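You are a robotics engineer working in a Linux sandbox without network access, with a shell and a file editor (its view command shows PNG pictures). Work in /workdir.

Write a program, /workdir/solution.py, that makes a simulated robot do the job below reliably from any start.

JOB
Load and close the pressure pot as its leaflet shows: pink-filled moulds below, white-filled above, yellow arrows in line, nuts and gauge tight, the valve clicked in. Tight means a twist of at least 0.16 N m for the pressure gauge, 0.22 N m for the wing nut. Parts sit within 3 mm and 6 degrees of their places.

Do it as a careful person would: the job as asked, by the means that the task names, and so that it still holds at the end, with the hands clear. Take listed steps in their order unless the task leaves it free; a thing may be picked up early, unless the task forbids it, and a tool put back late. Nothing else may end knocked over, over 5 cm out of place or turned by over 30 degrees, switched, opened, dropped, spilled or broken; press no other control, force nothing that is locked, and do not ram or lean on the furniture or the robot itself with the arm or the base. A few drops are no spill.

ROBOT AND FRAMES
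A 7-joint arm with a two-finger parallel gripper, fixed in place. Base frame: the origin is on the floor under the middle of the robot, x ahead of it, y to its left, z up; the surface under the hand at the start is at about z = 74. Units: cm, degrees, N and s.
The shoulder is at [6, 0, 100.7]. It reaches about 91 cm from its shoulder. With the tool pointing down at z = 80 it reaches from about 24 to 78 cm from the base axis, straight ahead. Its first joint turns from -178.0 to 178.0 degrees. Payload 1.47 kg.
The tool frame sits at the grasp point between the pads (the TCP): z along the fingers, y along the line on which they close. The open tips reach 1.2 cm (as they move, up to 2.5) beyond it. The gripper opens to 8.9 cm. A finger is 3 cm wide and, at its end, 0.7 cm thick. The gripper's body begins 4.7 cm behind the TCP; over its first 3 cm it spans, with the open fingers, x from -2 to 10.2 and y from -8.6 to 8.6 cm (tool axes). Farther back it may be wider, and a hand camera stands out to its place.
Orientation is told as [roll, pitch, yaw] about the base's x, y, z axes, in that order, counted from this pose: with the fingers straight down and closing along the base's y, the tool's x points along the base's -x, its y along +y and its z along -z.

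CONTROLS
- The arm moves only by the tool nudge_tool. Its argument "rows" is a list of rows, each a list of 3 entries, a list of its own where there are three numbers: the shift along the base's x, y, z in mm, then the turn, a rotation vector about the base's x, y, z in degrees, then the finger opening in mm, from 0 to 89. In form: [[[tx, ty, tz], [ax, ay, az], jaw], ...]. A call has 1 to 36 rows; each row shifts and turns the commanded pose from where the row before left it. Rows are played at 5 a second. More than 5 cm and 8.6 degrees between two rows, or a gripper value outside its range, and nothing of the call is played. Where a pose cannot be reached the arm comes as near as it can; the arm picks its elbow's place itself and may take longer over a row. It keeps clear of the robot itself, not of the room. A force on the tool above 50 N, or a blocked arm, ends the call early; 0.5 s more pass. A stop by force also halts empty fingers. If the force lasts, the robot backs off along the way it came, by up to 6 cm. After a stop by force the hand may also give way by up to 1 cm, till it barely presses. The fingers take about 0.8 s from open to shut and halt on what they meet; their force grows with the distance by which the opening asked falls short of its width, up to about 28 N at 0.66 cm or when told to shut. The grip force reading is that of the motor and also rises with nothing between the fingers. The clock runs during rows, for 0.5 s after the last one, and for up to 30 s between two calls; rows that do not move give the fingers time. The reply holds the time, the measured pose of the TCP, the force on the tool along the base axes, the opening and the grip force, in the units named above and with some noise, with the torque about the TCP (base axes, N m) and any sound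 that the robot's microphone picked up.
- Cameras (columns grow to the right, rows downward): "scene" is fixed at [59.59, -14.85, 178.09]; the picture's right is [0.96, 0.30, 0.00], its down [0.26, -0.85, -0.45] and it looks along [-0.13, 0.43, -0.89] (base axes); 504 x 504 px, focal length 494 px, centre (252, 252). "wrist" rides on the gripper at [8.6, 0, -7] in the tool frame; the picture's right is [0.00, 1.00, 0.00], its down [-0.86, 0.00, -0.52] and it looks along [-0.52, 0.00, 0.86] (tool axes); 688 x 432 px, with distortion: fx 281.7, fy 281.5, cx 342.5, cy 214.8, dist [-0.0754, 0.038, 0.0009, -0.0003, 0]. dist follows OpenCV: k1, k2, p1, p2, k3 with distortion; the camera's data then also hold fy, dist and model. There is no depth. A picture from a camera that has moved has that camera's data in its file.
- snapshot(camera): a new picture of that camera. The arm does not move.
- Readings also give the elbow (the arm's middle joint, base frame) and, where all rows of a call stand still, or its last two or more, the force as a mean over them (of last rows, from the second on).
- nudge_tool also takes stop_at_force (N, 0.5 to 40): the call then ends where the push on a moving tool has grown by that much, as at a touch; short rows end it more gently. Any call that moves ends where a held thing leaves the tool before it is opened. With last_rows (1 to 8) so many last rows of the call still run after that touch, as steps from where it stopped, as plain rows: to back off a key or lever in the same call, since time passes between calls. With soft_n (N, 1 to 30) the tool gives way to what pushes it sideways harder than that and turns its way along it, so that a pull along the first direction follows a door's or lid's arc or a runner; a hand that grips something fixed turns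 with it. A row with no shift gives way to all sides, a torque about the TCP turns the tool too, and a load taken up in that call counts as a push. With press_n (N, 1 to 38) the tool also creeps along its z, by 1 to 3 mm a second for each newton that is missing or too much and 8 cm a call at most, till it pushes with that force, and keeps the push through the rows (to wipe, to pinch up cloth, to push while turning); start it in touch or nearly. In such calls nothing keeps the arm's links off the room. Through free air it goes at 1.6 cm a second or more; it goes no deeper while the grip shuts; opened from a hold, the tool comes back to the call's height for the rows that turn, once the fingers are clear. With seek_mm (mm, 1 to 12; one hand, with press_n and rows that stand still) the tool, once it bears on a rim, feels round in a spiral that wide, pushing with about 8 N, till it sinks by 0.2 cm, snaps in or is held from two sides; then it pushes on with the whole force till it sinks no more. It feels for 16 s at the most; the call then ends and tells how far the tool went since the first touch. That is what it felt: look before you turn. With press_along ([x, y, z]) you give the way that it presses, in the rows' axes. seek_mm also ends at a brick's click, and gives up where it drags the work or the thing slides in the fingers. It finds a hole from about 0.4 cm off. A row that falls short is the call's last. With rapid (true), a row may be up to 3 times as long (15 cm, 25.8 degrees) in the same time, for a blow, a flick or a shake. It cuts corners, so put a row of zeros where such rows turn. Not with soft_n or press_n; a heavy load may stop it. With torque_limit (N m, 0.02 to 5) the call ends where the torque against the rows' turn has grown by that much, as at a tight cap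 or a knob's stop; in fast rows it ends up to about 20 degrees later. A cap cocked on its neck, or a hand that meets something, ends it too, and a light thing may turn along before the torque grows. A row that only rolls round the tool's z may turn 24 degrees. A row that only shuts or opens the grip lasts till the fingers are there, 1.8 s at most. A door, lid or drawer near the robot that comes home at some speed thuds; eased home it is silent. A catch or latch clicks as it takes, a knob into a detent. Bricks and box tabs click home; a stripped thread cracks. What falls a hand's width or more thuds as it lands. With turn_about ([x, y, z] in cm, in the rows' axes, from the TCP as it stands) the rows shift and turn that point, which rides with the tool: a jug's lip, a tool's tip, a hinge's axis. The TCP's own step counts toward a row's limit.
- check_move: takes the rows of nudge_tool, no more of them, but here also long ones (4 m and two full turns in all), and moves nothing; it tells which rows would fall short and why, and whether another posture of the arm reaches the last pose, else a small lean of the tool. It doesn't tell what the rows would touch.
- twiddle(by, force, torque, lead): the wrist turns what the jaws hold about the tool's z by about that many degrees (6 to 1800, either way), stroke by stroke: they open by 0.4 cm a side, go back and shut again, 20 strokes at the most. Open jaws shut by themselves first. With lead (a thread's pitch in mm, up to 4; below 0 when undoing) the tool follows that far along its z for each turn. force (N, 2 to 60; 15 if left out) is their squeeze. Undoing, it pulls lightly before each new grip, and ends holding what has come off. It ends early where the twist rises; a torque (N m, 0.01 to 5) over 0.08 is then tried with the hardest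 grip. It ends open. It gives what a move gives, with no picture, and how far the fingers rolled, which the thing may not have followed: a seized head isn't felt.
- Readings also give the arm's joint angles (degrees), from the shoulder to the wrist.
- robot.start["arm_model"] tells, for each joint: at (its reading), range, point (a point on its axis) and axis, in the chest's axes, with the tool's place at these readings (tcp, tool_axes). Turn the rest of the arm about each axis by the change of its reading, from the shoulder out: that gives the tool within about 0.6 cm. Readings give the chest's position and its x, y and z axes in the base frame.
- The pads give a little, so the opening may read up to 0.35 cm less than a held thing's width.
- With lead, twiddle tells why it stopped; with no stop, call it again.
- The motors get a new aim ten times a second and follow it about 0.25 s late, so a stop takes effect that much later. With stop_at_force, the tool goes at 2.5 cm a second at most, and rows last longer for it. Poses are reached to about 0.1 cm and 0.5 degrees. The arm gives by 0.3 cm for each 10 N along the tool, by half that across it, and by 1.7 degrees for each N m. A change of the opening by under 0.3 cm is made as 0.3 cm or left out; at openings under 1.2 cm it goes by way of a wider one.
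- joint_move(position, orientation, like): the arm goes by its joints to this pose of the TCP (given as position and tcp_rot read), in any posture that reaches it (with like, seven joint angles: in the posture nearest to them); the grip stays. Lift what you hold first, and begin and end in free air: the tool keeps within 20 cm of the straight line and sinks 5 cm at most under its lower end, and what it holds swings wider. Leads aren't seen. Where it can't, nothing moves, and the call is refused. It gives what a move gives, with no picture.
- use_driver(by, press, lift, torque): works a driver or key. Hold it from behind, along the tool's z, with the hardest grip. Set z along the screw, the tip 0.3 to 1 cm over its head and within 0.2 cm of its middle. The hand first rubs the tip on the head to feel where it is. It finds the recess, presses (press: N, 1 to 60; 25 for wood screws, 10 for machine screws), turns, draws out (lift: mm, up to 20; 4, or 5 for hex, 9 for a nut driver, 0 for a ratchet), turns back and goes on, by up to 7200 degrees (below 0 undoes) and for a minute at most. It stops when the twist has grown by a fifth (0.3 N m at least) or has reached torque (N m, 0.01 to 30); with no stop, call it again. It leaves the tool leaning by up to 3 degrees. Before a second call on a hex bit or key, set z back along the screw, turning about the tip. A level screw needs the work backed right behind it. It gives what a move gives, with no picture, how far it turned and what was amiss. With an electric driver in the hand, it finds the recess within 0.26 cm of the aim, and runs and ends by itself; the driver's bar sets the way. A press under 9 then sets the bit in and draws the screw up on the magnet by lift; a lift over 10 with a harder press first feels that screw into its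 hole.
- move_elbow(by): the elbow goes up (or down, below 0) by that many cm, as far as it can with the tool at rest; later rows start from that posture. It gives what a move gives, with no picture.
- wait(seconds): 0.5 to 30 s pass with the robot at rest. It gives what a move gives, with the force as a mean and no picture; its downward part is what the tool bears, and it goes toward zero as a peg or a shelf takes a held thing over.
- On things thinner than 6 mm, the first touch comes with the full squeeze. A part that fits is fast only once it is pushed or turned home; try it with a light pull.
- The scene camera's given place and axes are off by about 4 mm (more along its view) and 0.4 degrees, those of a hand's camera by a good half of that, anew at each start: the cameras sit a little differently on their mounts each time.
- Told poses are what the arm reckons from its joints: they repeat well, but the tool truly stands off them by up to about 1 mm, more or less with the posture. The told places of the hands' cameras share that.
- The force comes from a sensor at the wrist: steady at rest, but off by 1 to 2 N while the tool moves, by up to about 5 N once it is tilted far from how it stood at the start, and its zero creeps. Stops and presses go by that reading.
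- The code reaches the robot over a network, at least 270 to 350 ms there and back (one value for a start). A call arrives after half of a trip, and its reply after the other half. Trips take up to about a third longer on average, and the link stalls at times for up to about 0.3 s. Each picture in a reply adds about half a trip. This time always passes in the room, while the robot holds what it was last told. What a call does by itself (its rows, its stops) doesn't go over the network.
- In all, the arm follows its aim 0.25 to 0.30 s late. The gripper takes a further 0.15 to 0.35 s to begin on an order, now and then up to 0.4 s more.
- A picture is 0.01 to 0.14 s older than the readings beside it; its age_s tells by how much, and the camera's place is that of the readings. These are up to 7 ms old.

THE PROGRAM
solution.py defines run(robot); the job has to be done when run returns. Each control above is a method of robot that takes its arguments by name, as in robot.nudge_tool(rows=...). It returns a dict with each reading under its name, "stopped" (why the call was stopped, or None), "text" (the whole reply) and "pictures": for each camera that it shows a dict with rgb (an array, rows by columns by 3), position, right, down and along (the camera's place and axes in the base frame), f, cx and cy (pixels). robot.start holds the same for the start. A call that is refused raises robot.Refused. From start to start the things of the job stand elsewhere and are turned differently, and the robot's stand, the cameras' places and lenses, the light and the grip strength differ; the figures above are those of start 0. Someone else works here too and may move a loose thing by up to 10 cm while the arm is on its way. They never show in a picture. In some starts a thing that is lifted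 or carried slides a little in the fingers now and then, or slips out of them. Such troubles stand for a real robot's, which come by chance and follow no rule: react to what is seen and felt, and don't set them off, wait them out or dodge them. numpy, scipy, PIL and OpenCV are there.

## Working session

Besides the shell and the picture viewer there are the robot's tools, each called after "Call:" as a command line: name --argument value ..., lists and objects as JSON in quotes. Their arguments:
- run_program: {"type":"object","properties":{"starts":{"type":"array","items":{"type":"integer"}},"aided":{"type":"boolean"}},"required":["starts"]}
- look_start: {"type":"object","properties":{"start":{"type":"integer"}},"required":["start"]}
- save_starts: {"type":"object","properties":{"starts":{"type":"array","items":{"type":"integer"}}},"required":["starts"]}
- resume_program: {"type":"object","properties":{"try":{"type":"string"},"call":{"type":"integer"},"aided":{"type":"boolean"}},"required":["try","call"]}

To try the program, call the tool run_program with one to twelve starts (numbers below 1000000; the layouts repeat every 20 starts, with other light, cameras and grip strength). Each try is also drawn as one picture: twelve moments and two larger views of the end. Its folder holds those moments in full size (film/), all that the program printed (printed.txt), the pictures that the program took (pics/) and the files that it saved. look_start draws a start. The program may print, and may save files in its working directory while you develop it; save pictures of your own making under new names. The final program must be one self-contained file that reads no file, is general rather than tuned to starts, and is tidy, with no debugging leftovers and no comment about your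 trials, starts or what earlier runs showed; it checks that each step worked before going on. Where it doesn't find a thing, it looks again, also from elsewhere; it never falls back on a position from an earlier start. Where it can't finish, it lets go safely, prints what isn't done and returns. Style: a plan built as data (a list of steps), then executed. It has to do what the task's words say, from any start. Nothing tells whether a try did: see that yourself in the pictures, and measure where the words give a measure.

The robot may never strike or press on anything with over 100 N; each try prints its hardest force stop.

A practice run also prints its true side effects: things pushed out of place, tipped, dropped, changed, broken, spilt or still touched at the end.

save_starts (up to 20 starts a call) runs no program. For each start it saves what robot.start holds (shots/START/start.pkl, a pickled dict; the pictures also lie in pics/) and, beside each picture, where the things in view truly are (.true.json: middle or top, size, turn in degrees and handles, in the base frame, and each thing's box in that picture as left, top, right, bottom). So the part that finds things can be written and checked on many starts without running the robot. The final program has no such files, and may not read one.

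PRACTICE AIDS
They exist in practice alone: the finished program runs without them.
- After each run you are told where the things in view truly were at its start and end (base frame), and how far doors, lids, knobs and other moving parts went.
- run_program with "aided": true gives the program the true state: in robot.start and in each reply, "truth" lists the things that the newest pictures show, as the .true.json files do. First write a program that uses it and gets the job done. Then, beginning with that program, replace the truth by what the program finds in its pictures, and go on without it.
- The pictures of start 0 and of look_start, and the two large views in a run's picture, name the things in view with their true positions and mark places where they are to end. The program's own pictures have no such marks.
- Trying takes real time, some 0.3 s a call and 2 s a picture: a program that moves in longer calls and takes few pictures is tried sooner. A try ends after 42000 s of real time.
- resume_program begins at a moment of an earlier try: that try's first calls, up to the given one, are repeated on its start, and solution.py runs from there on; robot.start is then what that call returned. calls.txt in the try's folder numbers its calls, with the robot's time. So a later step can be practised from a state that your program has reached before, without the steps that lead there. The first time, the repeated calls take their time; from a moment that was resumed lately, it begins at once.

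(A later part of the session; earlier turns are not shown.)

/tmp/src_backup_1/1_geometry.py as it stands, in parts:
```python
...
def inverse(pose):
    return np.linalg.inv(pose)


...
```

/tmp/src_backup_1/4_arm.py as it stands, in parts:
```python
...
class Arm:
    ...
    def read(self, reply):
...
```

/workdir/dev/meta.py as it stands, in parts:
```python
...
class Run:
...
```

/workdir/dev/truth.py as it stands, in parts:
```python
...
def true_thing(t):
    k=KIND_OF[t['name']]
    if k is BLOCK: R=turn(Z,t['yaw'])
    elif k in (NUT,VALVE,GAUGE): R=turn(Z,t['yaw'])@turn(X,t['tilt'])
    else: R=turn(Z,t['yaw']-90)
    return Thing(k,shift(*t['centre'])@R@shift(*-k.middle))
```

```bash
cd /workdir && cat src/4_arm.py; cat dev/shim.py
```

```text
# ---------------------------------------------------------------- the arm

class Chain:
    """Kinematics of the arm. The third joint is held, which keeps the elbow up."""

    def __init__(self, start):
        model = start['arm_model']
        chest = shift(*start['chest position'])
        chest[:3, :3] = Rotation.from_matrix(np.transpose(start['chest axes'])).as_matrix()
        self.tool = shift(*model['tcp'])
        self.tool[:3, :3] = Rotation.from_matrix(np.transpose(model['tool_axes'])).as_matrix()
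        self.tool = chest @ self.tool
        self.at, self.limits = np.array(model['at']), np.array(model['range'])
        self.points = carry(chest, np.array(model['point']))
        self.axes = unit(np.array(model['axis']) @ chest[:3, :3].T)
        self.shoulder = self.points[0]
        bends = np.tile(self.at, (180, 1))
        bends[:, 3] = np.linspace(*self.limits[3], 180)
        self.limits[3, 0] = bends[length(self.forward(bends)[1][:, 5] - self.shoulder).argmax(), 3]

    def forward(self, joints):
        """Tool poses, joint places and joint axes for each row of joint angles."""
        angles = np.radians(joints - self.at)[..., None, None]
        cross = np.cross(np.eye(3), self.axes[:, None])
        steps = np.tile(np.eye(4), joints.shape + (1, 1))
        steps[..., :3, :3] = np.eye(3) + np.sin(angles) * cross + (1 - np.cos(angles)) * (cross @ cross)
        steps[..., :3, 3] = self.points - (steps[..., :3, :3] @ self.points[..., None])[..., 0]
        for joint in range(1, 7):
            steps[:, joint] = steps[:, joint - 1] @ steps[:, joint]
        places = (steps[..., :3, :3] @ self.points[..., None])[..., 0] + place_of(steps)
        return steps[:, 6] @ self.tool, places, (steps[..., :3, :3] @ self.axes[..., None])[..., 0]

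    def first_guess(self, poses):
        joints = np.tile([0.0, 20, 0, 80, 0, 60, 0], (len(poses), 1))
        joints[:, 0] = heading(place_of(poses) - 24.7 * poses[:, :3, 2] - self.shoulder)
        tool = self.forward(joints)[0]
        swing = unit(np.cross(poses[:, :3, 2], tool[:, :3, 2])) * angle_between(poses[:, :3, 2], tool[:, :3, 2])[:, None]
        joints[:, 6] = heading((inverse(tool) @ spin(swing) @ poses)[:, :3, 0])
        return joints

    def solve(self, poses, near=None):
        """Joint angles for tool poses, and the degrees that each posture has to spare (below 0: out of reach)."""
        joints = self.first_guess(poses) if near is None else np.tile(near, (len(poses), 1)).astype(float)
        miss = np.zeros(len(poses))
        busy = np.arange(len(poses))
        for _ in range(40):
            tool, places, axes = self.forward(joints[busy])
            twist = rotation_vector(poses[busy, :3, :3] @ np.swapaxes(tool[:, :3, :3], 1, 2))
            error = np.c_[place_of(poses[busy]) - place_of(tool), 20 * np.radians(twist)]
            slopes = np.concatenate([np.cross(axes, place_of(tool)[:, None] - places), 20 * axes], 2)
            slopes[:, 2] = 0
            gram = np.swapaxes(slopes, 1, 2) @ slopes + 0.5 * np.eye(6)
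            step = np.degrees(slopes @ np.linalg.solve(gram, error[..., None]))[..., 0]
            joints[busy] += step * np.minimum(1, 20 / (np.abs(step).max(1, keepdims=True) + 1e-9))
            joints[:, 3] = np.maximum(joints[:, 3], self.limits[3, 0] + 3)
            miss[busy] = length(error)
            busy = busy[miss[busy] > 0.01]
            if not len(busy):
                break
        if near is None:
            joints[:, 6] = wrapped(joints[:, 6])
        spare = np.minimum(joints - self.limits[:, 0], self.limits[:, 1] - joints).min(1)
        return joints, np.where(miss < 0.05, spare, -1.0)


class Arm:
    """The robot's controls. Keeps the commanded pose (`aim`) beside the measured one (`pose`)."""

    def __init__(self, robot):
        self.robot = robot
        self.chain = Chain(robot.start)
        self.jaw, self.lost_hold = WIDE_OPEN, False
        self.read(robot.start)
        self.aim = self.pose

    def read(self, reply):
        self.pose = shift(*reply['position'])
        self.pose[:3, :3] = Rotation.from_euler('xyz', reply['tcp_rot'], degrees=True).as_matrix() @ HAND_DOWN[:3, :3]
        self.joints = np.array(reply['joint angles'], float)
        self.force, self.torque = np.array(reply['ft_force']), np.array(reply['ft_torque'])
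        self.width = reply['grip_width']
        self.stopped = reply.get('stopped')
        self.text = reply.get('text', '')
        self.lost_hold = self.lost_hold or 'left the tool' in self.text

    def follow(self, poses, **options):
        """Goes through the poses, one row each. True if no stop came on the way."""
        for first in range(0, len(poses), 36):
            part = np.array(poses[first:first + 36])
            before = np.concatenate([[self.aim], part[:-1]])
            shifts, turns = 10 * (place_of(part) - place_of(before)), rotation_vector(part @ inverse(before))
            rows = [[s.round(4).tolist(), t.round(5).tolist(), 10 * float(self.jaw)] for s, t in zip(shifts, turns)]
            self.read(self.robot.nudge_tool(rows=rows, **options))
            self.aim = self.pose if self.stopped or 'press_n' in options else part[-1]
            if self.stopped:
                return False
        return True

    def steps_to(self, start, goal, step=3.0):
        turning = length(rotation_vector(goal @ inverse(start)))
        return between(start, goal, int(max(apart(start, goal) / step, turning / 7)) + 1)

    def go(self, goal, step=3.0, **options):
        return self.follow(self.steps_to(self.aim, goal, step), **options)

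    def close_in(self, goal, step=3.0, **options):
        """Like `go`, but makes up for what the measured pose lacks of the commanded one."""
        return self.go(goal @ inverse(self.pose) @ self.aim, step, **options)

    def push_down(self, goal, force):
        """Pushes down toward the goal step by step, making up for how the arm gives sideways.

        Ends there, at the force or at a click, and then eases off.
        """
        for _ in range(25):
            x, y, z = place_of(goal - self.pose)
            if self.force[2] > force or z > 0 or not self.go(shift(x, y, -0.22) @ self.aim) or 'snap' in self.text:
                break
        self.go(self.pose, 1.0)

    def swing(self, goal, joints):
        """Goes to the goal by the joints. True if no stop came on the way."""
        angles = Rotation.from_matrix((goal @ HAND_DOWN)[:3, :3]).as_euler('xyz', degrees=True)
        self.read(self.robot.joint_move(position=place_of(goal).tolist(), orientation=angles.tolist(),
                                        like=joints.tolist()))
        self.aim = self.pose if self.stopped else goal
        return not self.stopped

    def set_jaw(self, opening):
        self.jaw = float(np.clip(opening, 0, WIDE_OPEN))
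        self.follow([self.aim])
        self.lost_hold = False

    def rest(self, seconds=0.5):
        self.read(self.robot.wait(seconds=seconds))

    def picture(self, camera='wrist'):
        return self.robot.snapshot(camera=camera)['pictures'][camera]




# ================= dev shim
import pickle, time, traceback, sys
_L=open('log.txt','w'); _M=dict(pics={},fits=[],states={},calls={}); _S=dict(n=CALL0,t=0,truth=[],job=None,depth=0,troubles=[])
_KINDS={k.name:k for k in globals().values() if isinstance(k,Kind)}
_SEATS=[BASE_SEAT,*LOWER_TRAYS,SHELF_SEAT,*UPPER_TRAYS,BARREL_SEAT,SEAL_SEAT,LID_SEAT,*NUT_SEATS,VALVE_PORT,GAUGE_PORT,VALVE_HOME]
def _f(a,d=2): return '('+' '.join('%.*f'%(d,x) for x in np.ravel(a))+')'
def _log(*a): print(*a,file=_L); _L.flush()
class _Proxy:
    def __init__(s,robot): s.r=robot; s.Refused=robot.Refused; s.start=dict(robot.start)
    def __getattr__(s,name):
        def call(**k):
            try: o=getattr(s.r,name)(**k)
            except s.r.Refused as e: _log('   REFUSED',name,str(e)[:300]); raise
            _S['n']+=1; n=_S['n']; _S['t']=o.get('t',_S['t'])
            if name=='snapshot':
                p=o['pictures'][k['camera']]; p['n']=n; _S['truth']=o.get('truth',[]); a=_S['job'].arm
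                _M['pics'][n]=dict({x:y for x,y in p.items() if x!='rgb'},truth=_S['truth'],tool=a.pose,w=a.width)
            else:
                _M['calls'][n]=(name,k,{x:y for x,y in o.items() if x not in('pictures','truth')})
                ex={x:y for x,y in k.items() if x not in('rows','position','orientation','like','press_along')}
                r=k.get('rows'); tx=[l for l in o['text'].split('\n') if any(w in l for w in('heard','left the','sank','felt','short'))]
                _log('   c%d %.0fs'%(n,_S['t']),name[:5],*(['%dr'%len(r),_f(np.sum([x[0] for x in r],0),1),'%.0f°'%length(np.sum([x[1] for x in r],0)),'j%.0f'%r[-1][2]] if r else []),ex or '','>',_f(o['position']),'F'+_f(o['ft_force'],1),'Tz%.2f'%o['ft_torque'][2],'w%.2f'%o['grip_width'],str(o['stopped'] or '')[:70],' | '.join(tx)[:250])
            return o
        return call
def _err(kind,pose):
    c=[true_thing(t) for t in _S['truth'] if t['name'] in KIND_OF and KIND_OF[t['name']].name==kind.name]
    if not c: return None
    m=Thing(kind,pose).middle; o=min(c,key=lambda o:length(o.middle-m))
    return np.r_[m-o.middle,wrapped(heading(pose[:3,0])-heading(o.pose[:3,0]),kind.period) if kind.period else 0]
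def _hook(fn):
  def w(kind,pose,views,*a,**k):
    f=fn(kind,pose,views,*a,**k); who=sys._getframe(1).f_code.co_name
    
    if who not in('<listcomp>','<genexpr>','settle','fit_resting'):
        e=_err(kind,f.pose); d=f.pose@inverse(pose); job=_S['job']
        _M['fits'].append(dict(who=who,kind=kind.name,pose=pose,pics=[v.picture['n'] for v in views],args=a,fit=tuple(f),err=e,mount=views[0].eye.mount,things=_things(job),step=_S.get('step')))
        if who!='gone' or f.support<.3: _log('  fit#%d'%(len(_M['fits'])-1),who,kind.name,[v.picture['n'] for v in views],'s%.2f n%d'%(f.support,f.samples),'d'+_f(Thing(kind,f.pose).middle-Thing(kind,pose).middle),_f(rotation_vector(d),1),'' if e is None else 'err'+_f(e))
    return f
  return w
fit_edges=_hook(fit_edges); fit_resting=_hook(fit_resting)
def _things(job): return [(t.kind.name,t.pose,None if t.seat is None else _SEATS.index(t.seat),t.pinkness) for t in job.scene.things]
def _trace(cls,name,show=lambda a,r:''):
    fn=getattr(cls,name)
    def w(*a,**k):
        _log(' >',name,*[x.kind.name for x in a if hasattr(x,'kind')]); r=fn(*a,**k); s=show(a,r)
        if s: _log(' =',name,s)
        return r
    setattr(cls,name,w)
def _tilt(p): return '%.0f'%angle_between(p[:3,2],-Z)
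_trace(Scene,'locate',lambda a,r:_f(a[1].middle)+' pink%.2f err'%a[1].pinkness+_f(_err(a[1].kind,a[1].pose) if _err(a[1].kind,a[1].pose) is not None else []))
_trace(Scene,'search_table',lambda a,r:'missing '+str([t.kind.name for t in r]))
for _n in('next_carry','relocation'): _trace(Planner,_n,lambda a,r:'cost%.1f w%.1f final%d tilt %s>%s'%(r.cost,r.grip.width,r.final,_tilt(a[1].pose@r.grip.pose),_tilt(r.goal@r.grip.pose)))
for _n in('set_down','fit_in','let_go'): _trace(Hand,_n)
_sg=Hand.sight
def _sg2(s):
    b=s.first_hold; v=_sg(s)
    if s.first_hold is not b: _log('  SLID',_f(place_of(s.first_hold-b)),'err',_f(_err(s.thing.kind,s.thing.pose) if _err(s.thing.kind,s.thing.pose) is not None else []))
    return v
Hand.sight=_sg2
_trace(Hand,'pick',lambda a,r:'' if r else '!! MOVED')
_trace(Hand,'lower',lambda a,r:'%.2f'%r); _trace(Hand,'feel_in',lambda a,r:'%s %.2f'%(r,a[0].thing.pose[2,3]-a[1][2,3]))
for _n in('screw','press_valve'): _trace(Fastener,_n,lambda a,r:'%s %.0f'%(r,a[1].turned))
_trace(Fastener,'stroke',lambda a,r:'%.0f° T%.2f'%(r[0]-a[2],r[1]))
def _tn(t):
    c=[x for x in _S['truth'] if KIND_OF.get(x['name']) and KIND_OF[x['name']].name==t.kind.name]
    if not c: return ''
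    x=min(c,key=lambda x:length(np.array(x['centre'])-t.middle)); return ' true %s yaw%.0f tilt%.0f'%(_f(x['centre'],1),x['yaw'],x['tilt'])
_trace(Fastener,'sight_nut',lambda a,r:'%s z%.2f yaw%.0f err'%(r,a[1].middle[2],heading(a[1].pose[:3,0]))+_f(_err(NUT,a[1].pose) if _err(NUT,a[1].pose) is not None else [])+_tn(a[1]))
_trace(Fastener,'fork',lambda a,r:'lean %s arc %.0f..%.0f'%(_tilt(r.tool_at(0.)),r.first,r.last)); _trace(Fastener,'clamp',lambda a,r:'tilt %s arc %.0f..%.0f'%(_tilt(r.tool_at(0.)),r.first,r.last))
_trace(Scene,'inspect',lambda a,r:'s%.2f tilt%.1f'%(r.support,angle_between(r.pose[:3,2],Z))); _trace(Scene,'find_pot'); _trace(Scene,'search_round',lambda a,r:'%s %s tilt%.0f fallen%d'%(r,_f(a[1].middle),angle_between(a[1].pose[:3,2],Z),a[1].fallen)+_tn(a[1]))
_trace(Job,'confirm',lambda a,r:'off'+_f(Thing(r.kind,_M['fits'][-1]['fit'][0]).middle-r.middle))
_trace(Hand,'put_back'); _trace(Hand,'held_fast',lambda a,r:'FAST' if r else '')
_sr=Scene.search_round
def _sr2(s,thing,middle):
    n=_S['n']; pre=_things(_S['job']); r=_sr(s,thing,middle); _M.setdefault('rounds',[]).append(dict(i=s.things.index(thing),middle=middle,things=pre,pics=[k for k in _M['pics'] if k>n],found=r,pose=thing.pose)); return r
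Scene.search_round=_sr2
_init=Trouble.__init__
def _ti(s,*a): _init(s,*a); _log('!! TROUBLE',*a); _S['troubles'].append('%d:%s'%(_S.get('step',-1),str(a[0])[:60]))
Trouble.__init__=_ti
_perform=perform
def perform(robot,job,step):
    i=[k for k,s in enumerate(PLAN) if s is step][0]; _S['step']=i; _S['job']=job; sc=job.scene
    if STATE and i<STATE['step']: return None
    if STATE and i==STATE['step']:
        for t,(k,p,s,pk) in zip(sc.things,STATE['things']): t.pose,t.seat,t.pinkness=None if p is None else np.array(p),None if s is None else _SEATS[s],pk
        sc.eye=Eye.__new__(Eye); sc.eye.__dict__.update({k:np.array(v,np.float32 if k=='table_rgb' else float) for k,v in STATE['eye'].items()}); sc.table=np.array(STATE['table'],np.float32); job.arm.aim=np.array(STATE['aim']); job.arm.jaw=STATE['jaw']; [setattr(sc.things[int(k)],'turned',v) for k,v in STATE['turned'].items()]
    if sc.eye: _M['states'][i]=dict(step=i,call=_S['n'],things=_things(job),eye=dict(sc.eye.__dict__),table=sc.table,aim=job.arm.aim,jaw=job.arm.jaw,turned={k:t.turned for k,t in enumerate(sc.things)},start=_S['start'])
    if i>LAST: return 'dev stop'
    _log('STEP',i,step.text,'call',_S['n'],'t%.0f cpu%.0f mb%d'%(_S['t'],time.process_time(),__import__('resource').getrusage(0).ru_maxrss>>10))
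    return _perform(robot,job,step)
_run=run
def run(robot):
    p=_Proxy(robot); keys=('arm_model','chest position','chest axes')
    if STATE: p.start.update(STATE['start'])
    _S['start']={k:p.start[k] for k in keys}
    import io,contextlib; out=io.StringIO()
    try:
        with contextlib.redirect_stdout(out): _run(p)
    except Exception: _log(traceback.format_exc()); print(traceback.format_exc()[-600:])
    finally:
        if _S['job'] and _S['job'].scene.eye: _M['eye']=dict(_S['job'].scene.eye.__dict__); _M['end']=_things(_S['job'])
        pickle.dump(_M,open('meta.pkl','wb')); _log(out.getvalue()); print(out.getvalue()[:70].strip(),_S['troubles'][:8])
```

```bash
cd /workdir && ls runs/027_start176; cat runs/027_start176/printed.txt | head -20; cat dev/meta.py; cat dev/truth.py | head -60
```

```text
calls.txt
film
film.png
log.txt
meta.pkl
pics
printed.txt
solution.py
The pressure pot is loaded and closed. ['13:the held thing left the tool; the commanded pose is now the ', '13:the wing nut slipped out']
import glob,pickle
exec(open('/workdir/dev/truth.py').read())
KINDS={k.name:k for k in list(globals().values()) if isinstance(k,Kind)}
class Run:
    def __init__(s,name):
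        s.d=sorted(glob.glob(f'/workdir/runs/{name}*'),key=len)[0]; s.M=pickle.load(open(s.d+'/meta.pkl','rb')); s.fits=s.M['fits']
        s.files=dict(zip(sorted(s.M['pics'])[::-1],sorted(glob.glob(s.d+'/pics/*_wrist.png'),key=lambda f:int(f.split('/')[-1].split('_')[0]))[::-1]))
        s.eye=Eye.__new__(Eye); s.eye.__dict__.update(s.M['eye'])
    def view(s,n):
        p=dict(s.M['pics'][n]); p['rgb']=cv2.imread(s.files[n])[...,::-1].copy(); return View(p,s.eye,p['w'])
    def truth(s,n,kind=None): return [true_thing(t) for t in s.M['pics'][n]['truth'] if t['name'] in KIND_OF and (kind is None or KIND_OF[t['name']] is kind)]
    def show(s,i,r=110,k=4,dots=True,j=0,kind=None,pose=None,gain=1.3):
        f=s.fits[i]; v=s.view(f['pics'][j]); kind=kind or KINDS[f['kind']]; pose=f['fit'][0] if pose is None else pose
        im=crop(overlay(v,[(kind,pose)] if dots else [],gain,k),v,Thing(kind,pose).middle,r,k).copy(); cv2.putText(im,'%d %s'%(i,f['who']),(3,14),0,.5,(255,255,0),1); return im
def overlay(view,items,gain=1.3,k=2):
    im=cv2.resize(np.clip(view.picture['rgb']*gain,0,255).astype(np.uint8),None,fx=k,fy=k,interpolation=cv2.INTER_CUBIC)
    for kind,pose in items:
        P,f,n,w=trace_edges(kind,pose,view,2)
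        if not len(P): continue
        u=view.project(carry(pose,P)); m=np.abs(((u-f)*n).sum(1))
        for a,b,c in zip(u,w,m): cv2.circle(im,tuple(np.round((a+.5)*k-.5).astype(int).tolist()),1 if k>2 else 0,(0,255,0) if b>.5 and c<1.2 else (255,0,0),-1)
    return im
def crop(im,view,point,r,k=2):
    x,y=((view.project(np.array([point]))[0]+.5)*k).astype(int); im=cv2.copyMakeBorder(im,r,r,r,r,cv2.BORDER_CONSTANT); return im[max(y,0):y+2*r,max(x,0):x+2*r]
KIND_OF={'pressure pot base':BASE,'pink-filled mould':MOULD,'white-filled mould':MOULD,'pot shelf':SHELF,'pot barrel':BARREL,'pot seal':SEAL,'pot lid':LID,'wing nut':NUT,'air valve':VALVE,'pressure gauge':GAUGE,'drilled block':BLOCK}
def true_thing(t):
    k=KIND_OF[t['name']]
    if k is BLOCK: R=turn(Z,t['yaw'])
    elif k in (NUT,VALVE,GAUGE): R=turn(Z,t['yaw'])@turn(X,t['tilt'])
    else: R=turn(Z,t['yaw']-90)
    return Thing(k,shift(*t['centre'])@R@shift(*-k.middle))
```

```bash
cd /workdir && cat > /tmp/q.py <<'E'
exec(open('/workdir/dev/meta.py').read())
for s in (176,48,132,90,69,111,154,197):
    r=Run('027_start%d'%s); n=max(r.M['pics']); tr=r.M['pics'][n]['truth']
    print(s,n,[(t['name'][-5:],[round(x,2) for x in t['centre']],round(t['tilt'],1) if 'tilt' in t else None) for t in tr if t['name'] in('air valve','pot lid','pressure pot base','pressure gauge','pot seal')])
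E
dev/v < /tmp/q.py
```

```text
176 1144 [(' base', [43.6, 49.8, 79.4], 0), (' seal', [44.0, 50.3, 82.5], 0), ('t lid', [44.0, 50.1, 84.5], 0), ('gauge', [41.2, 53.7, 86.1], 0), ('valve', [46.9, 46.5, 86.1], 0)]
48 1261 [(' base', [48.5, 47.0, 79.4], 0), (' seal', [49.0, 46.5, 82.5], 0), ('t lid', [49.0, 46.6, 84.5], 0), ('gauge', [51.9, 50.2, 86.1], 0), ('valve', [46.1, 43.0, 85.9], 0)]
132 1373 [(' base', [40.0, 47.6, 79.4], 0), (' seal', [40.4, 46.9, 82.5], 0), ('t lid', [40.4, 47.1, 84.5], 0), ('gauge', [44.0, 50.0, 86.1], 0), ('valve', [36.8, 44.3, 85.9], 0)]
90 1400 [(' base', [42.4, 45.5, 79.4], 0), (' seal', [42.9, 45.9, 82.5], 0), ('t lid', [43.0, 45.9, 84.5], 0), ('gauge', [39.7, 49.2, 86.1], 0), ('valve', [46.2, 42.6, 85.9], 0)]
69 1262 [(' base', [46.3, 39.2, 79.4], 0), (' seal', [46.7, 39.6, 82.5], 0), ('t lid', [46.8, 39.6, 84.5], 0), ('gauge', [43.5, 42.9, 86.1], 0), ('valve', [50.0, 36.3, 85.9], 0)]
111 1111 [(' base', [44.6, 44.1, 79.4], 0), (' seal', [44.4, 44.8, 82.5], 0), ('t lid', [44.4, 44.8, 84.5], 0), ('gauge', [40.2, 43.0, 86.1], 0), ('valve', [48.7, 46.5, 85.9], 0)]
154 1226 [(' base', [50.6, 42.9, 79.4], 0), (' seal', [51.0, 43.2, 82.5], 0), ('t lid', [51.0, 43.5, 84.5], 0), ('gauge', [47.4, 46.3, 86.1], 0), ('valve', [54.6, 40.6, 85.9], 0)]
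197 1161 [(' base', [56.0, 19.6, 79.4], 0), (' seal', [55.9, 18.9, 82.5], 0), ('t lid', [55.9, 19.0, 84.5], 0), ('gauge', [60.4, 18.4, 86.1], 0), ('valve', [51.3, 19.7, 85.9], 0)]
```

```bash
cd /workdir && cat > /tmp/q.py <<'E'
exec(open('/workdir/dev/meta.py').read())
r=Run('027_start176')
for n in sorted(r.M['pics']):
    if n>1060: print(n,[(t['centre'],t['tilt']) for t in r.M['pics'][n]['truth'] if t['name']=='air valve'])
E
dev/v < /tmp/q.py; for s in 48 132 90 69 111 154 197; do echo == $s; dev/lg 027_start$s 23 23 c | grep -B3 -A1 snap;  dev/lg 027_start$s 23 23 | tail -1; done
```

```text
1065 [([47.0, 46.5, 86.3], 3)]
1067 [([47.0, 46.5, 86.3], 3)]
1069 [([47.0, 46.5, 86.3], 3)]
1071 [([47.0, 46.5, 86.3], 3)]
1085 [([46.9, 46.5, 86.1], 1)]
1087 [([46.9, 46.5, 86.1], 1)]
1090 [([46.9, 46.5, 86.1], 1)]
1095 [([46.9, 46.5, 86.1], 1)]
1101 [([46.9, 46.5, 86.1], 1)]
1105 [([46.9, 46.5, 86.1], 1)]
1144 [([46.9, 46.5, 86.1], 0)]
== 48
   c1193 2351s nudge 1r (-.3 .5 -2.2) 0° j0  > (46.16 42.95 90.77) F(-2.6 -2.2 17.2) Tz-.01 w0.00  
   c1194 2352s nudge 1r (-.7 -.4 -2.2) 0° j0  > (46.12 43.02 90.73) F(-2.6 -2.4 20.6) Tz0.00 w0.00  
   c1195 2353s nudge 1r (-.3 -1.1 -2.2) 0° j0  > (46.11 42.89 90.67) F(-2.8 -3.2 21.8) Tz0.00 w0.00  
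   c1196 2354s nudge 1r (-.2 .2 -2.2) 0° j0  > (46.09 42.81 90.30) F(-3.0 -3.2 20.0) Tz-.01 w0.00  heard: snap
   c1197 2356s nudge 2r (2.6 .9 14.4) 1° j0  > (46.05 42.81 90.31) F(-1.3 .7 .9) Tz0.00 w0.00  
 = confirm off(0 -.03 -.11)
== 132
   c1304 3006s nudge 1r (-.6 -.8 -2.2) 0° j0  > (37.01 44.42 90.78) F(-1.7 1.2 15.7) Tz-.02 w0.00  
   c1305 3007s nudge 1r (-.8 -1.0 -2.2) 0° j0  > (36.91 44.32 90.73) F(-2.8 1.1 18.1) Tz-.01 w0.00  
   c1306 3009s nudge 1r (.2 0 -2.2) 0° j0  > (36.98 44.39 90.70) F(-2.4 1.0 19.6) Tz-.02 w0.00  
   c1307 3010s nudge 1r (-.5 -.7 -2.2) 0° j0  > (36.88 44.27 90.34) F(-2.4 .3 18.1) Tz-.02 w0.00  heard: snap
   c1308 3011s nudge 2r (.6 3.3 12.8) 1° j0  > (36.80 44.24 90.35) F(-1.0 1.6 1.2) Tz-.03 w0.00  
 = confirm off(-.02 -.02 -.12)
== 90
   c1333 2806s nudge 1r (-1.0 -.4 -2.2) 0° j0  > (46.20 42.56 90.79) F(-3.0 -2.2 14.9) Tz0.01 w0.00  
   c1334 2808s nudge 1r (.1 -.2 -2.2) 0° j0  > (46.23 42.58 90.77) F(-3.4 -2.5 18.0) Tz0.01 w0.00  
   c1335 2809s nudge 1r (-.2 -.4 -2.2) 0° j0  > (46.19 42.57 90.73) F(-3.8 -3.2 20.4) Tz0.02 w0.00  
   c1336 2810s nudge 1r (.2 -.3 -2.2) 0° j0  > (46.17 42.48 90.32) F(-3.2 -2.1 18.5) Tz0.01 w0.00  heard: snap
   c1337 2811s nudge 2r (.4 1.5 11.9) 1° j0  > (46.10 42.47 90.31) F(.2 -.8 3.3) Tz0.01 w0.00  
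 = confirm off(-.03 0 -.15)
== 69
   c1192 2390s nudge 1r (-.6 0 -2.2) 0° j0  > (50.09 36.34 90.79) F(-2.5 -3.1 17.7) Tz-.01 w0.00  
   c1193 2391s nudge 1r (-.4 -.2 -2.2) 0° j0  > (50.09 36.34 90.77) F(-2.8 -3.2 20.3) Tz0.00 w0.00  
   c1194 2392s nudge 1r (-.4 -.2 -2.2) 0° j0  > (50.07 36.29 90.72) F(-2.9 -3.9 23.1) Tz-.01 w0.00  
   c1195 2394s nudge 1r (-.2 .3 -2.2) 0° j0  > (50.06 36.28 90.33) F(-2.0 -4.6 20.7) Tz-.02 w0.00  heard: snap
   c1196 2395s nudge 2r (3.4 0 15.0) 1° j0  > (50.03 36.27 90.34) F(-1.0 -.3 1.0) Tz0.00 w0.00  
 = confirm off(-.02 0 -.15)
== 111
   c1042 2012s nudge 1r (.1 -.9 -2.2) 0° j0  > (48.63 46.57 90.72) F(-5.0 -.9 16.3) Tz0.04 w0.00  
   c1043 2013s nudge 1r (.6 -.4 -2.2) 0° j0  > (48.67 46.59 90.71) F(-5.2 -.6 18.6) Tz0.02 w0.00  
   c1044 2014s nudge 1r (.2 -.6 -2.2) 0° j0  > (48.77 46.56 90.68) F(-5.9 -1.2 21.1) Tz0.04 w0.00  
   c1045 2015s nudge 1r (-.8 -.3 -2.2) 0° j0  > (48.59 46.56 90.28) F(-5.9 -1.1 20.4) Tz0.02 w0.00  heard: snap
   c1046 2016s nudge 2r (-.8 4.3 16.3) 1° j0  > (48.56 46.51 90.30) F(-.1 -.2 .2) Tz0.03 w0.00  
 = confirm off(-.04 0 -.11)
== 154
   c1160 2321s nudge 1r (-.8 -.4 -2.2) 0° j0  > (54.58 40.56 90.83) F(-2.2 .8 11.5) Tz-.01 w0.00  
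   c1161 2323s nudge 1r (.5 -.5 -2.2) 0° j0  > (54.62 40.56 90.81) F(-2.9 .4 13.8) Tz-.01 w0.00  
   c1162 2324s nudge 1r (.1 -.5 -2.2) 0° j0  > (54.67 40.52 90.76) F(-3.1 .7 16.0) Tz-.01 w0.00  
   c1163 2325s nudge 1r (-.4 -.1 -2.2) 0° j0  > (54.57 40.53 90.35) F(-3.6 .9 13.3) Tz0.00 w0.00  heard: snap
   c1164 2326s nudge 2r (0 2.0 9.8) 1° j0  > (54.64 40.44 90.34) F(-.7 .8 1.7) Tz-.01 w0.00  
 = confirm off(-.03 0 -.17)
== 197
   c1091 2112s nudge 1r (-.1 -.3 -2.2) 0° j0  > (51.45 19.93 90.76) F(-2.8 1.0 8.9) Tz0.00 w0.00  
   c1092 2113s nudge 1r (-1.0 -.8 -2.2) 0° j0  > (51.42 19.90 90.71) F(-2.9 1.0 10.5) Tz0.01 w0.00  
   c1093 2114s nudge 1r (-.7 -.5 -2.2) 0° j0  > (51.33 19.84 90.52) F(-2.3 1.6 10.5) Tz0.01 w0.00  
   c1094 2115s nudge 1r (.2 .1 -2.2) 0° j0  > (51.34 19.85 90.30) F(-2.8 1.3 11.5) Tz0.01 w0.00  heard: snap
   c1095 2116s nudge 1r (1.1 2.0 8.3) 1° j0  > (51.24 19.80 90.31) F(-.9 .4 -.1) Tz0.01 w0.00  
 = confirm off(-.03 .01 -.09)
```

```bash
cd /workdir && cat > dev/endcheck.py <<'E'
exec(open('/workdir/dev/meta.py').read())
for d in sorted(glob.glob('/workdir/runs/%s_*'%RUN)):
    try: r=Run(d.split('/')[-1])
    except Exception as e: continue
    last={}
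    for n in sorted(r.M['pics']):
        tr=r.M['pics'][n]['truth']; g={}
        for t in tr: g.setdefault(t['name'],[]).append(t)
        for k,v in g.items():
            if len(v)>=len(last.get(k,[])): last[k]=v
    b=true_thing(last['pressure pot base'][0]).pose; I=inverse(b); out=[]
    for k in ('pink-filled mould','white-filled mould','pot shelf','pot barrel','pot seal','pot lid','air valve','pressure gauge'):
        for t in last.get(k,[]):
            p=I@true_thing(t).pose; out.append('%s(%.2f %.2f %.2f)'%(k.replace('pot ','').replace('pressure ','').replace('air ','')[:5],*p[:3,3]))
    print(d[-8:],' '.join(out).replace('0.','.'))
E
(echo "RUN='027'"; cat dev/endcheck.py) | dev/v
```

```text
start111 pink-(3.16 -.06 1.82) pink-(-3.43 -.10 1.82) white(3.35 -.14 4.82) white(-3.30 -.04 4.82) shelf(.06 .00 1.85) barre(-.03 .04 1.15) seal(-.12 .08 7.96) lid(-.12 .08 9.10) valve(-.09 4.70 9.98) gauge(-.03 -4.49 1.25)
start132 pink-(3.16 .03 1.82) pink-(-3.34 .16 1.82) white(3.30 .05 4.82) white(-3.26 .10 4.82) shelf(-.12 .05 1.85) barre(-.12 .05 1.15) seal(-.20 .12 7.96) lid(-.04 -.01 9.10) valve(-.03 4.55 9.98) gauge(.03 -4.63 1.25)
start154 pink-(3.38 .06 1.82) pink-(-3.24 -.02 1.82) white(3.29 -.14 4.82) white(-3.19 -.24 4.82) shelf(.02 -.08 1.85) barre(.04 .06 1.15) seal(.12 .12 7.96) lid(-.12 -.07 9.10) valve(-.13 4.56 9.98) gauge(-.03 -4.63 1.25)
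start176 pink-(3.22 .06 1.82) pink-(-3.30 -.05 1.82) white(3.32 -.14 4.82) white(-3.37 -.13 4.82) shelf(-.10 -.07 1.85) barre(-.04 .00 1.15) seal(-.03 -.14 7.96) lid(.10 .02 9.10) valve(.11 4.64 1.17) gauge(.01 -4.54 1.25)
start197 pink-(3.43 .04 1.82) pink-(-3.25 -.00 1.82) white(3.33 .03 4.82) white(-3.35 -.02 4.82) shelf(.09 .02 1.85) barre(-.11 -.01 1.15) seal(-.11 -.01 7.96) lid(-.01 .00 9.10) valve(-.04 4.66 9.98) gauge(.10 -4.53 1.25)
_start48 pink-(3.25 .22 1.82) pink-(-3.37 .13 1.82) white(3.32 .14 4.82) white(-3.24 -.02 4.82) shelf(.04 .06 1.85) barre(-.10 .07 1.15) seal(-.10 .07 7.96) lid(-.04 -.00 9.10) valve(-.05 4.62 9.98) gauge(-.03 -4.63 1.25)
_start69 pink-(3.29 -.14 1.82) pink-(-3.29 .07 1.82) white(-3.22 .00 4.82) white(3.29 .00 4.82) shelf(-.04 -.07 1.85) barre(-.04 -.07 1.15) seal(.03 .00 7.96) lid(-.04 .07 9.10) valve(.03 4.67 9.98) gauge(-.04 -4.60 1.25)
_start90 pink-(3.36 .07 1.82) pink-(-3.22 .00 1.82) white(3.36 .07 4.82) white(-3.29 .07 4.82) shelf(-.04 .07 1.85) barre(-.04 .07 1.15) seal(-.04 .07 7.96) lid(-.11 .14 9.10) valve(-.04 4.74 9.98) gauge(-.11 -4.53 1.25)
```

```bash
cd /workdir && dev/lg 027_start48 11 11 c | cut -c1-170 | head -120
```

```text
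STEP 11 put a nut on its stud call 235 t476 cpu40 mb247
   c236 480s joint  > (66.76 13.10 83.97) F(.1 .4 -.3) Tz0.01 w8.84  
   c237 481s nudge 1r (0 0 -17.9) 0° j89 {sf12} > (66.75 13.07 82.23) F(0 .3 .1) Tz0.01 w8.84  
 = locate (70.65 13.82 74.80) pink0.00 err(-.05 -.18 0 -.55)
 = next_carry cost13.5 w3.8 final0 tilt 0>0
   c239 485s nudge 3r (0 0 37.9) 0° j89  > (66.80 13.06 86.06) F(0 0 -.1) Tz0.02 w8.84  
   c240 488s joint  > (70.89 13.10 86.09) F(-.1 .1 -.2) Tz0.01 w8.84  
   c241 490s nudge 1r (0 0 0) 0° j50  > (70.90 13.12 86.08) F(.1 0 0) Tz0.02 w5.03  
   c242 494s nudge 5r (0 0 -71.5) 0° j50 {sf12} > (70.90 13.10 78.88) F(.1 .2 .2) Tz0.02 w5.03  
  fit#64 pick nut [243] s0.80 n228 d(.07 .06 0) (0 0 .4) err(.02 -.11 0 -.18)
   c244 495s nudge 1r (.8 .7 -7.3) 0° j50  > (70.98 13.21 78.16) F(0 .3 0) Tz0.01 w5.03  
   c245 499s nudge 15r (0 -.4 -21.5) 0° j50 {sf3} > (70.97 13.18 76.27) F(.2 .2 .7) Tz0.02 w5.03 STOPF15
   c246 500s nudge 1r (0 0 1.8) 0° j50  > (70.95 13.15 76.42) F(.1 .2 .4) Tz0.01 w5.03  
   c247 502s nudge 1r (0 0 0) 0° j0  > (70.96 13.25 76.44) F(-.1 -.1 .2) Tz0.02 w3.81  
   c248 503s wait {'seconds': .5} > (70.96 13.25 76.44) F(-.2 .1 .1) Tz0.02 w3.81  
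   c249 505s nudge 6r (0 0 20.0) 0° j0 {sf4} > (70.99 13.18 78.41) F(-.1 .1 -.4) Tz0.01 w3.81  
 > set_down
   c250 507s nudge 4r (0 0 55.5) 0° j0  > (71.01 13.23 83.97) F(0 .2 -.3) Tz0.02 w3.81  
   c251 510s joint  > (60.18 7.73 84.03) F(-.2 .1 -.2) Tz0.01 w3.81  
   c252 513s nudge 4r (0 0 -60.6) 0° j0 {sf12} > (60.22 7.69 77.98) F(-.1 .1 -.2) Tz0.02 w3.81  
   c253 515s nudge 3r (-.4 -.1 -8.4) 0° j0 {sf4} > (60.18 7.70 77.13) F(-.1 .3 -.1) Tz0.02 w3.81  
   c254 517s nudge 10r (0 -.2 -14.9) 0° j0 {sf4} > (60.16 7.71 76.42) F(0 .4 .5) Tz0.02 w3.81 STOPF8
 = lower -.02
   c255 519s nudge 1r (0 0 0) 0° j50  > (60.16 7.70 76.42) F(-.1 .2 .1) Tz0.02 w4.96  
   c256 520s nudge 3r (0 0 24.2) 0° j50  > (60.15 7.70 78.87) F(-.1 .2 -.2) Tz0.02 w4.96  
   c257 522s nudge 5r (0 0 71.6) 0° j50  > (60.15 7.69 86.03) F(-.1 .3 -.2) Tz0.02 w4.96  
   c258 524s nudge 1r (0 0 0) 0° j89  > (60.17 7.73 85.98) F(0 .2 -.2) Tz0.01 w8.87  
   c259 526s joint  > (57.21 7.33 86.01) F(.1 0 -.1) Tz0.02 w8.87  
   c260 528s nudge 3r (0 0 -38.1) 0° j89 {sf12} > (57.24 7.32 82.17) F(.3 .3 -.2) Tz0.00 w8.87  
 = locate (61.02 7.46 74.80) pink0.00 err(-.08 -.14 0 .74)
 = next_carry cost10.1 w3.8 final0 tilt 60>30
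   c262 532s nudge 3r (0 0 38.1) 0° j89  > (57.21 7.35 85.99) F(.1 0 -.2) Tz0.02 w8.87  
   c263 534s joint  > (59.15 7.15 85.99) F(.2 .3 -.1) Tz-.01 w8.87  
   c264 536s nudge 1r (0 0 0) 0° j50  > (59.16 7.14 86.03) F(.1 .2 -.2) Tz0.01 w4.96  
   c265 540s nudge 4r (0 0 -69.4) 0° j50 {sf12} > (59.16 7.16 79.07) F(.2 .3 -.2) Tz-.01 w4.96  
  fit#68 pick nut [266] s0.69 n220 d(-.06 -.01 0) (0 -.1 .7) err(-.14 -.15 0 1.47)
   c267 541s nudge 1r (-.7 -.6 -7.1) 1° j50  > (59.10 7.08 78.40) F(0 .2 0) Tz0.01 w4.96  
   c268 545s nudge 15r (-.1 .2 -21.8) 0° j50 {sf3} > (59.08 7.10 76.42) F(-.1 .5 .8) Tz0.00 w4.96 STOPF15
   c269 546s nudge 1r (0 0 1.0) 0° j50  > (59.11 7.09 76.53) F(-.1 .2 .1) Tz0.00 w4.96  
   c270 549s nudge 1r (0 0 0) 0° j0  > (59.10 7.10 76.53) F(.1 .4 .1) Tz-.01 w3.76  
   c271 550s wait {'seconds': .5} > (59.10 7.11 76.67) F(.3 .6 -.2) Tz-.01 w2.60  
!! TROUBLE the fingers did not get hold of the nut
 > put_back
   c272 552s nudge 1r (0 0 0) 0° j36  > (59.04 7.06 76.51) F(.2 .8 .9) Tz0.00 w3.60  
   c273 553s nudge 4r (0 0 30.0) 0° j36  > (59.09 7.05 79.47) F(.1 .2 .2) Tz0.00 w3.60  
 > find_pot
   c274 555s nudge 4r (0 0 64.8) 0° j36  > (59.05 7.04 85.95) F(0 .3 -.1) Tz-.01 w3.60  
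   c275 557s nudge 1r (0 0 0) 0° j89  > (59.09 7.04 85.97) F(0 .3 -.1) Tz-.01 w8.87  
   c276 561s joint  > (50.27 46.16 103.07) F(.1 .4 0) Tz0.01 w8.87  
   c278 565s joint  > (48.44 47.90 102.98) F(.2 .3 0) Tz0.04 w8.87  
  fit#69 track_pot lid [277, 279] s0.92 n716 d(.06 .05 0) (0 0 -.2) err(-.11 -.08 0 .53)
   c280 568s joint  > (57.22 6.92 84.01) F(.2 .2 0) Tz0.00 w8.87  
   c281 570s nudge 1r (0 0 -17.9) 0° j89 {sf12} > (57.25 6.96 82.23) F(.2 .3 .1) Tz0.01 w8.87  
 = locate (62.17 6.58 74.80) pink0.00 err(-.13 -.12 0 -.07)
 = next_carry cost11.4 w3.8 final0 tilt 60>30
   c283 574s nudge 5r (0 0 77.9) 0° j89  > (57.24 6.95 90.00) F(.2 .2 0) Tz0.02 w8.87  
   c284 577s joint  > (55.68 3.86 86.47) F(.2 .3 0) Tz0.03 w8.87  
   c285 579s joint  > (60.65 5.49 90.02) F(.2 .4 0) Tz0.01 w8.87  
   c286 581s nudge 1r (0 0 0) 0° j50  > (60.67 5.49 90.04) F(.4 .4 .1) Tz0.02 w5.00  
   c287 586s nudge 6r (0 0 -109.4) 0° j50 {sf12} > (60.62 5.50 79.08) F(.3 .1 .2) Tz0.05 w5.00  
  fit#73 pick nut [288] s0.72 n222 d(.03 -.04 0) (0 0 -.2) err(-.09 -.16 0 -.32)
   c289 588s nudge 1r (.5 -.6 -7.2) 0° j50  > (60.70 5.42 78.44) F(.2 .3 .4) Tz0.03 w5.00  
   c290 592s nudge 15r (-.3 .2 -22.2) 0° j50 {sf3} > (60.72 5.41 76.42) F(.2 0 .6) Tz0.03 w5.00 STOPF15
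   c291 593s nudge 1r (0 0 1.0) 0° j50  > (60.70 5.43 76.51) F(.2 .3 .2) Tz0.02 w5.00  
   c292 594s nudge 1r (0 0 0) 0° j0  > (60.67 5.41 76.53) F(.3 .4 .3) Tz0.02 w1.04 stopped in row 1: the held thing left the tool; the commanded pose is  stopped in row 1
   c293 595s wait {'seconds': .5} > (60.67 5.42 76.53) F(.1 .3 .2) Tz0.02 w0.00  
!! TROUBLE the fingers did not get hold of the nut
 > put_back
   c294 597s nudge 4r (0 0 30.0) 0° j0  > (60.59 5.51 79.49) F(.3 .3 .3) Tz0.03 w0.00  
 > find_pot
   c295 599s nudge 3r (0 0 44.7) 0° j0  > (60.61 5.44 84.01) F(.3 .3 .1) Tz0.04 w0.00  
   c296 601s nudge 1r (0 0 0) 0° j89  > (60.66 5.41 84.02) F(.3 .3 .2) Tz0.04 w8.84  
   c297 606s joint  > (50.38 46.23 103.01) F(0 .2 -.1) Tz0.02 w8.84  
   c299 610s joint  > (48.48 47.96 103.06) F(-.1 .2 .2) Tz0.03 w8.84  
  fit#74 track_pot lid [298, 300] s0.92 n716 d(.01 -.02 0) (0 0 0) err(-.10 -.10 0 .51)
   c301 614s joint  > (58.52 6.07 84.00) F(0 0 -.1) Tz0.03 w8.84  
   c302 615s nudge 1r (0 0 -17.9) 0° j89 {sf12} > (58.53 6.12 82.28) F(.2 .1 0) Tz0.02 w8.84  
 = locate (64.42 6.22 74.80) pink0.00 err(-.08 -.18 0 1.31)
 = next_carry cost11.3 w3.8 final0 tilt 61>30
   c304 620s nudge 5r (0 0 77.9) 0° j89  > (58.48 6.12 90.03) F(0 .3 .1) Tz0.00 w8.84  
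   c305 622s joint  > (57.18 3.06 86.10) F(.2 .2 .1) Tz0.02 w8.84  
   c306 624s joint  > (62.97 4.98 89.99) F(.1 .2 .1) Tz0.02 w8.84  
   c307 626s nudge 1r (0 0 0) 0° j50  > (62.96 5.02 90.01) F(.1 .3 .1) Tz0.03 w4.96  
   c308 631s nudge 6r (0 0 -109.4) 0° j50 {sf12} > (62.97 4.99 79.05) F(.3 .1 .1) Tz0.05 w4.96  
  fit#78 pick nut [309] s0.80 n222 d(-.03 -.03 0) (0 0 -.6) err(-.11 -.21 0 .68)
   c310 633s nudge 1r (-.8 0 -6.9) 1° j50  > (62.84 5.01 78.38) F(.4 .5 .4) Tz0.04 w4.96  
   c311 637s nudge 15r (.5 -.2 -21.8) 0° j50 {sf3} > (62.88 4.95 76.41) F(.2 .2 .8) Tz0.03 w4.96 STOPF15
   c312 638s nudge 1r (0 0 1.0) 0° j50  > (62.87 4.99 76.52) F(.3 .1 0) Tz0.05 w4.96  
   c313 640s nudge 1r (0 0 0) 0° j0  > (62.86 5.03 76.52) F(0 -.2 1.0) Tz0.03 w1.00  
   c314 642s wait {'seconds': .5} > (62.86 5.03 76.52) F(0 -.3 .8) Tz0.06 w1.00  
!! TROUBLE the fingers did not get hold of the nut
 > put_back
   c315 643s nudge 1r (0 0 0) 0° j20  > (62.86 5.04 76.52) F(.2 .2 .1) Tz0.04 w2.01  
   c316 645s nudge 4r (0 0 30.0) 0° j20  > (62.82 5.01 79.47) F(.2 .1 .1) Tz0.05 w1.96  
 > find_pot
   c317 646s nudge 3r (0 0 44.9) 0° j20  > (62.82 5.06 83.94) F(.1 .3 .2) Tz0.01 w2.01  
   c318 648s nudge 1r (0 0 0) 0° j89  > (62.85 5.03 84.03) F(.3 .1 .1) Tz0.05 w8.87  
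   c319 654s joint  > (50.34 46.20 102.93) F(.1 .3 -.6) Tz0.01 w8.87  
   c321 658s joint  > (48.44 47.88 102.95) F(0 .2 0) Tz0.02 w8.87  
  fit#79 track_pot lid [320, 322] s0.92 n716 d(0 0 0) (0 0 0) err(-.11 -.10 0 .54)
   c323 661s joint  > (60.69 5.81 84.09) F(-.2 .2 .2) Tz0.01 w8.87  
   c324 663s nudge 1r (0 0 -17.9) 0° j89 {sf12} > (60.70 5.82 82.22) F(.3 .1 0) Tz0.03 w8.87  
 = locate (64.44 7.82 74.80) pink0.00 err(-.06 -.18 0 .21)
 = next_carry cost13.5 w3.8 final0 tilt 0>0
   c326 667s nudge 3r (0 0 37.9) 0° j89  > (60.66 5.82 86.00) F(0 .4 .2) Tz0.00 w8.87  
   c327 669s joint  > (63.79 7.57 86.00) F(.1 .3 -.2) Tz0.02 w8.87  
   c328 671s nudge 1r (0 0 0) 0° j50  > (63.78 7.57 85.98) F(0 0 0) Tz0.02 w5.00  
   c329 675s nudge 5r (0 0 -71.5) 0° j50 {sf12} > (63.71 7.57 78.92) F(.1 .2 0) Tz0.02 w5.00  
  fit#83 pick nut [330] s0.70 n233 d(.10 0 0) (0 0 .2) err(.04 -.18 0 .45)
   c331 676s nudge 1r (1.1 0 -7.7) 0° j50  > (63.85 7.58 78.13) F(0 .1 .1) Tz0.02 w5.00  
   c332 680s nudge 15r (-.3 -.1 -21.2) 0° j50 {sf3} > (63.85 7.58 76.27) F(-.2 0 .6) Tz0.02 w5.00 STOPF15
   c333 682s nudge 1r (0 0 1.8) 0° j50  > (63.87 7.58 76.47) F(-.1 .1 0) Tz0.02 w5.00  
   c334 683s nudge 1r (0 0 0) 0° j0  > (63.87 7.58 76.46) F(-.2 .1 .3) Tz0.02 w3.72  
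   c335 684s wait {'seconds': .5} > (63.87 7.58 76.46) F(-.2 .2 .4) Tz0.02 w3.72  
   c336 687s nudge 6r (0 0 20.0) 0° j0 {sf4} > (63.84 7.57 78.43) F(-.1 .1 -.3) Tz0.03 w3.72  
 > set_down
   c337 689s nudge 7r (0 0 115.5) 0° j0  > (63.83 7.55 89.95) F(-.1 .2 -.3) Tz0.02 w3.72  
   c338 692s joint  > (19.47 52.27 89.97) F(-.1 .2 -.2) Tz0.02 w3.72  
   c339 699s nudge 7r (0 0 -120.4) 0° j0 {sf12} > (19.40 52.25 78.00) F(-.1 .2 -.1) Tz0.02 w3.72  
   c340 700s nudge 3r (-.3 .1 -8.4) 0° j0 {sf4} > (19.33 52.29 77.17) F(.1 .3 -.2) Tz0.03 w3.72  
```

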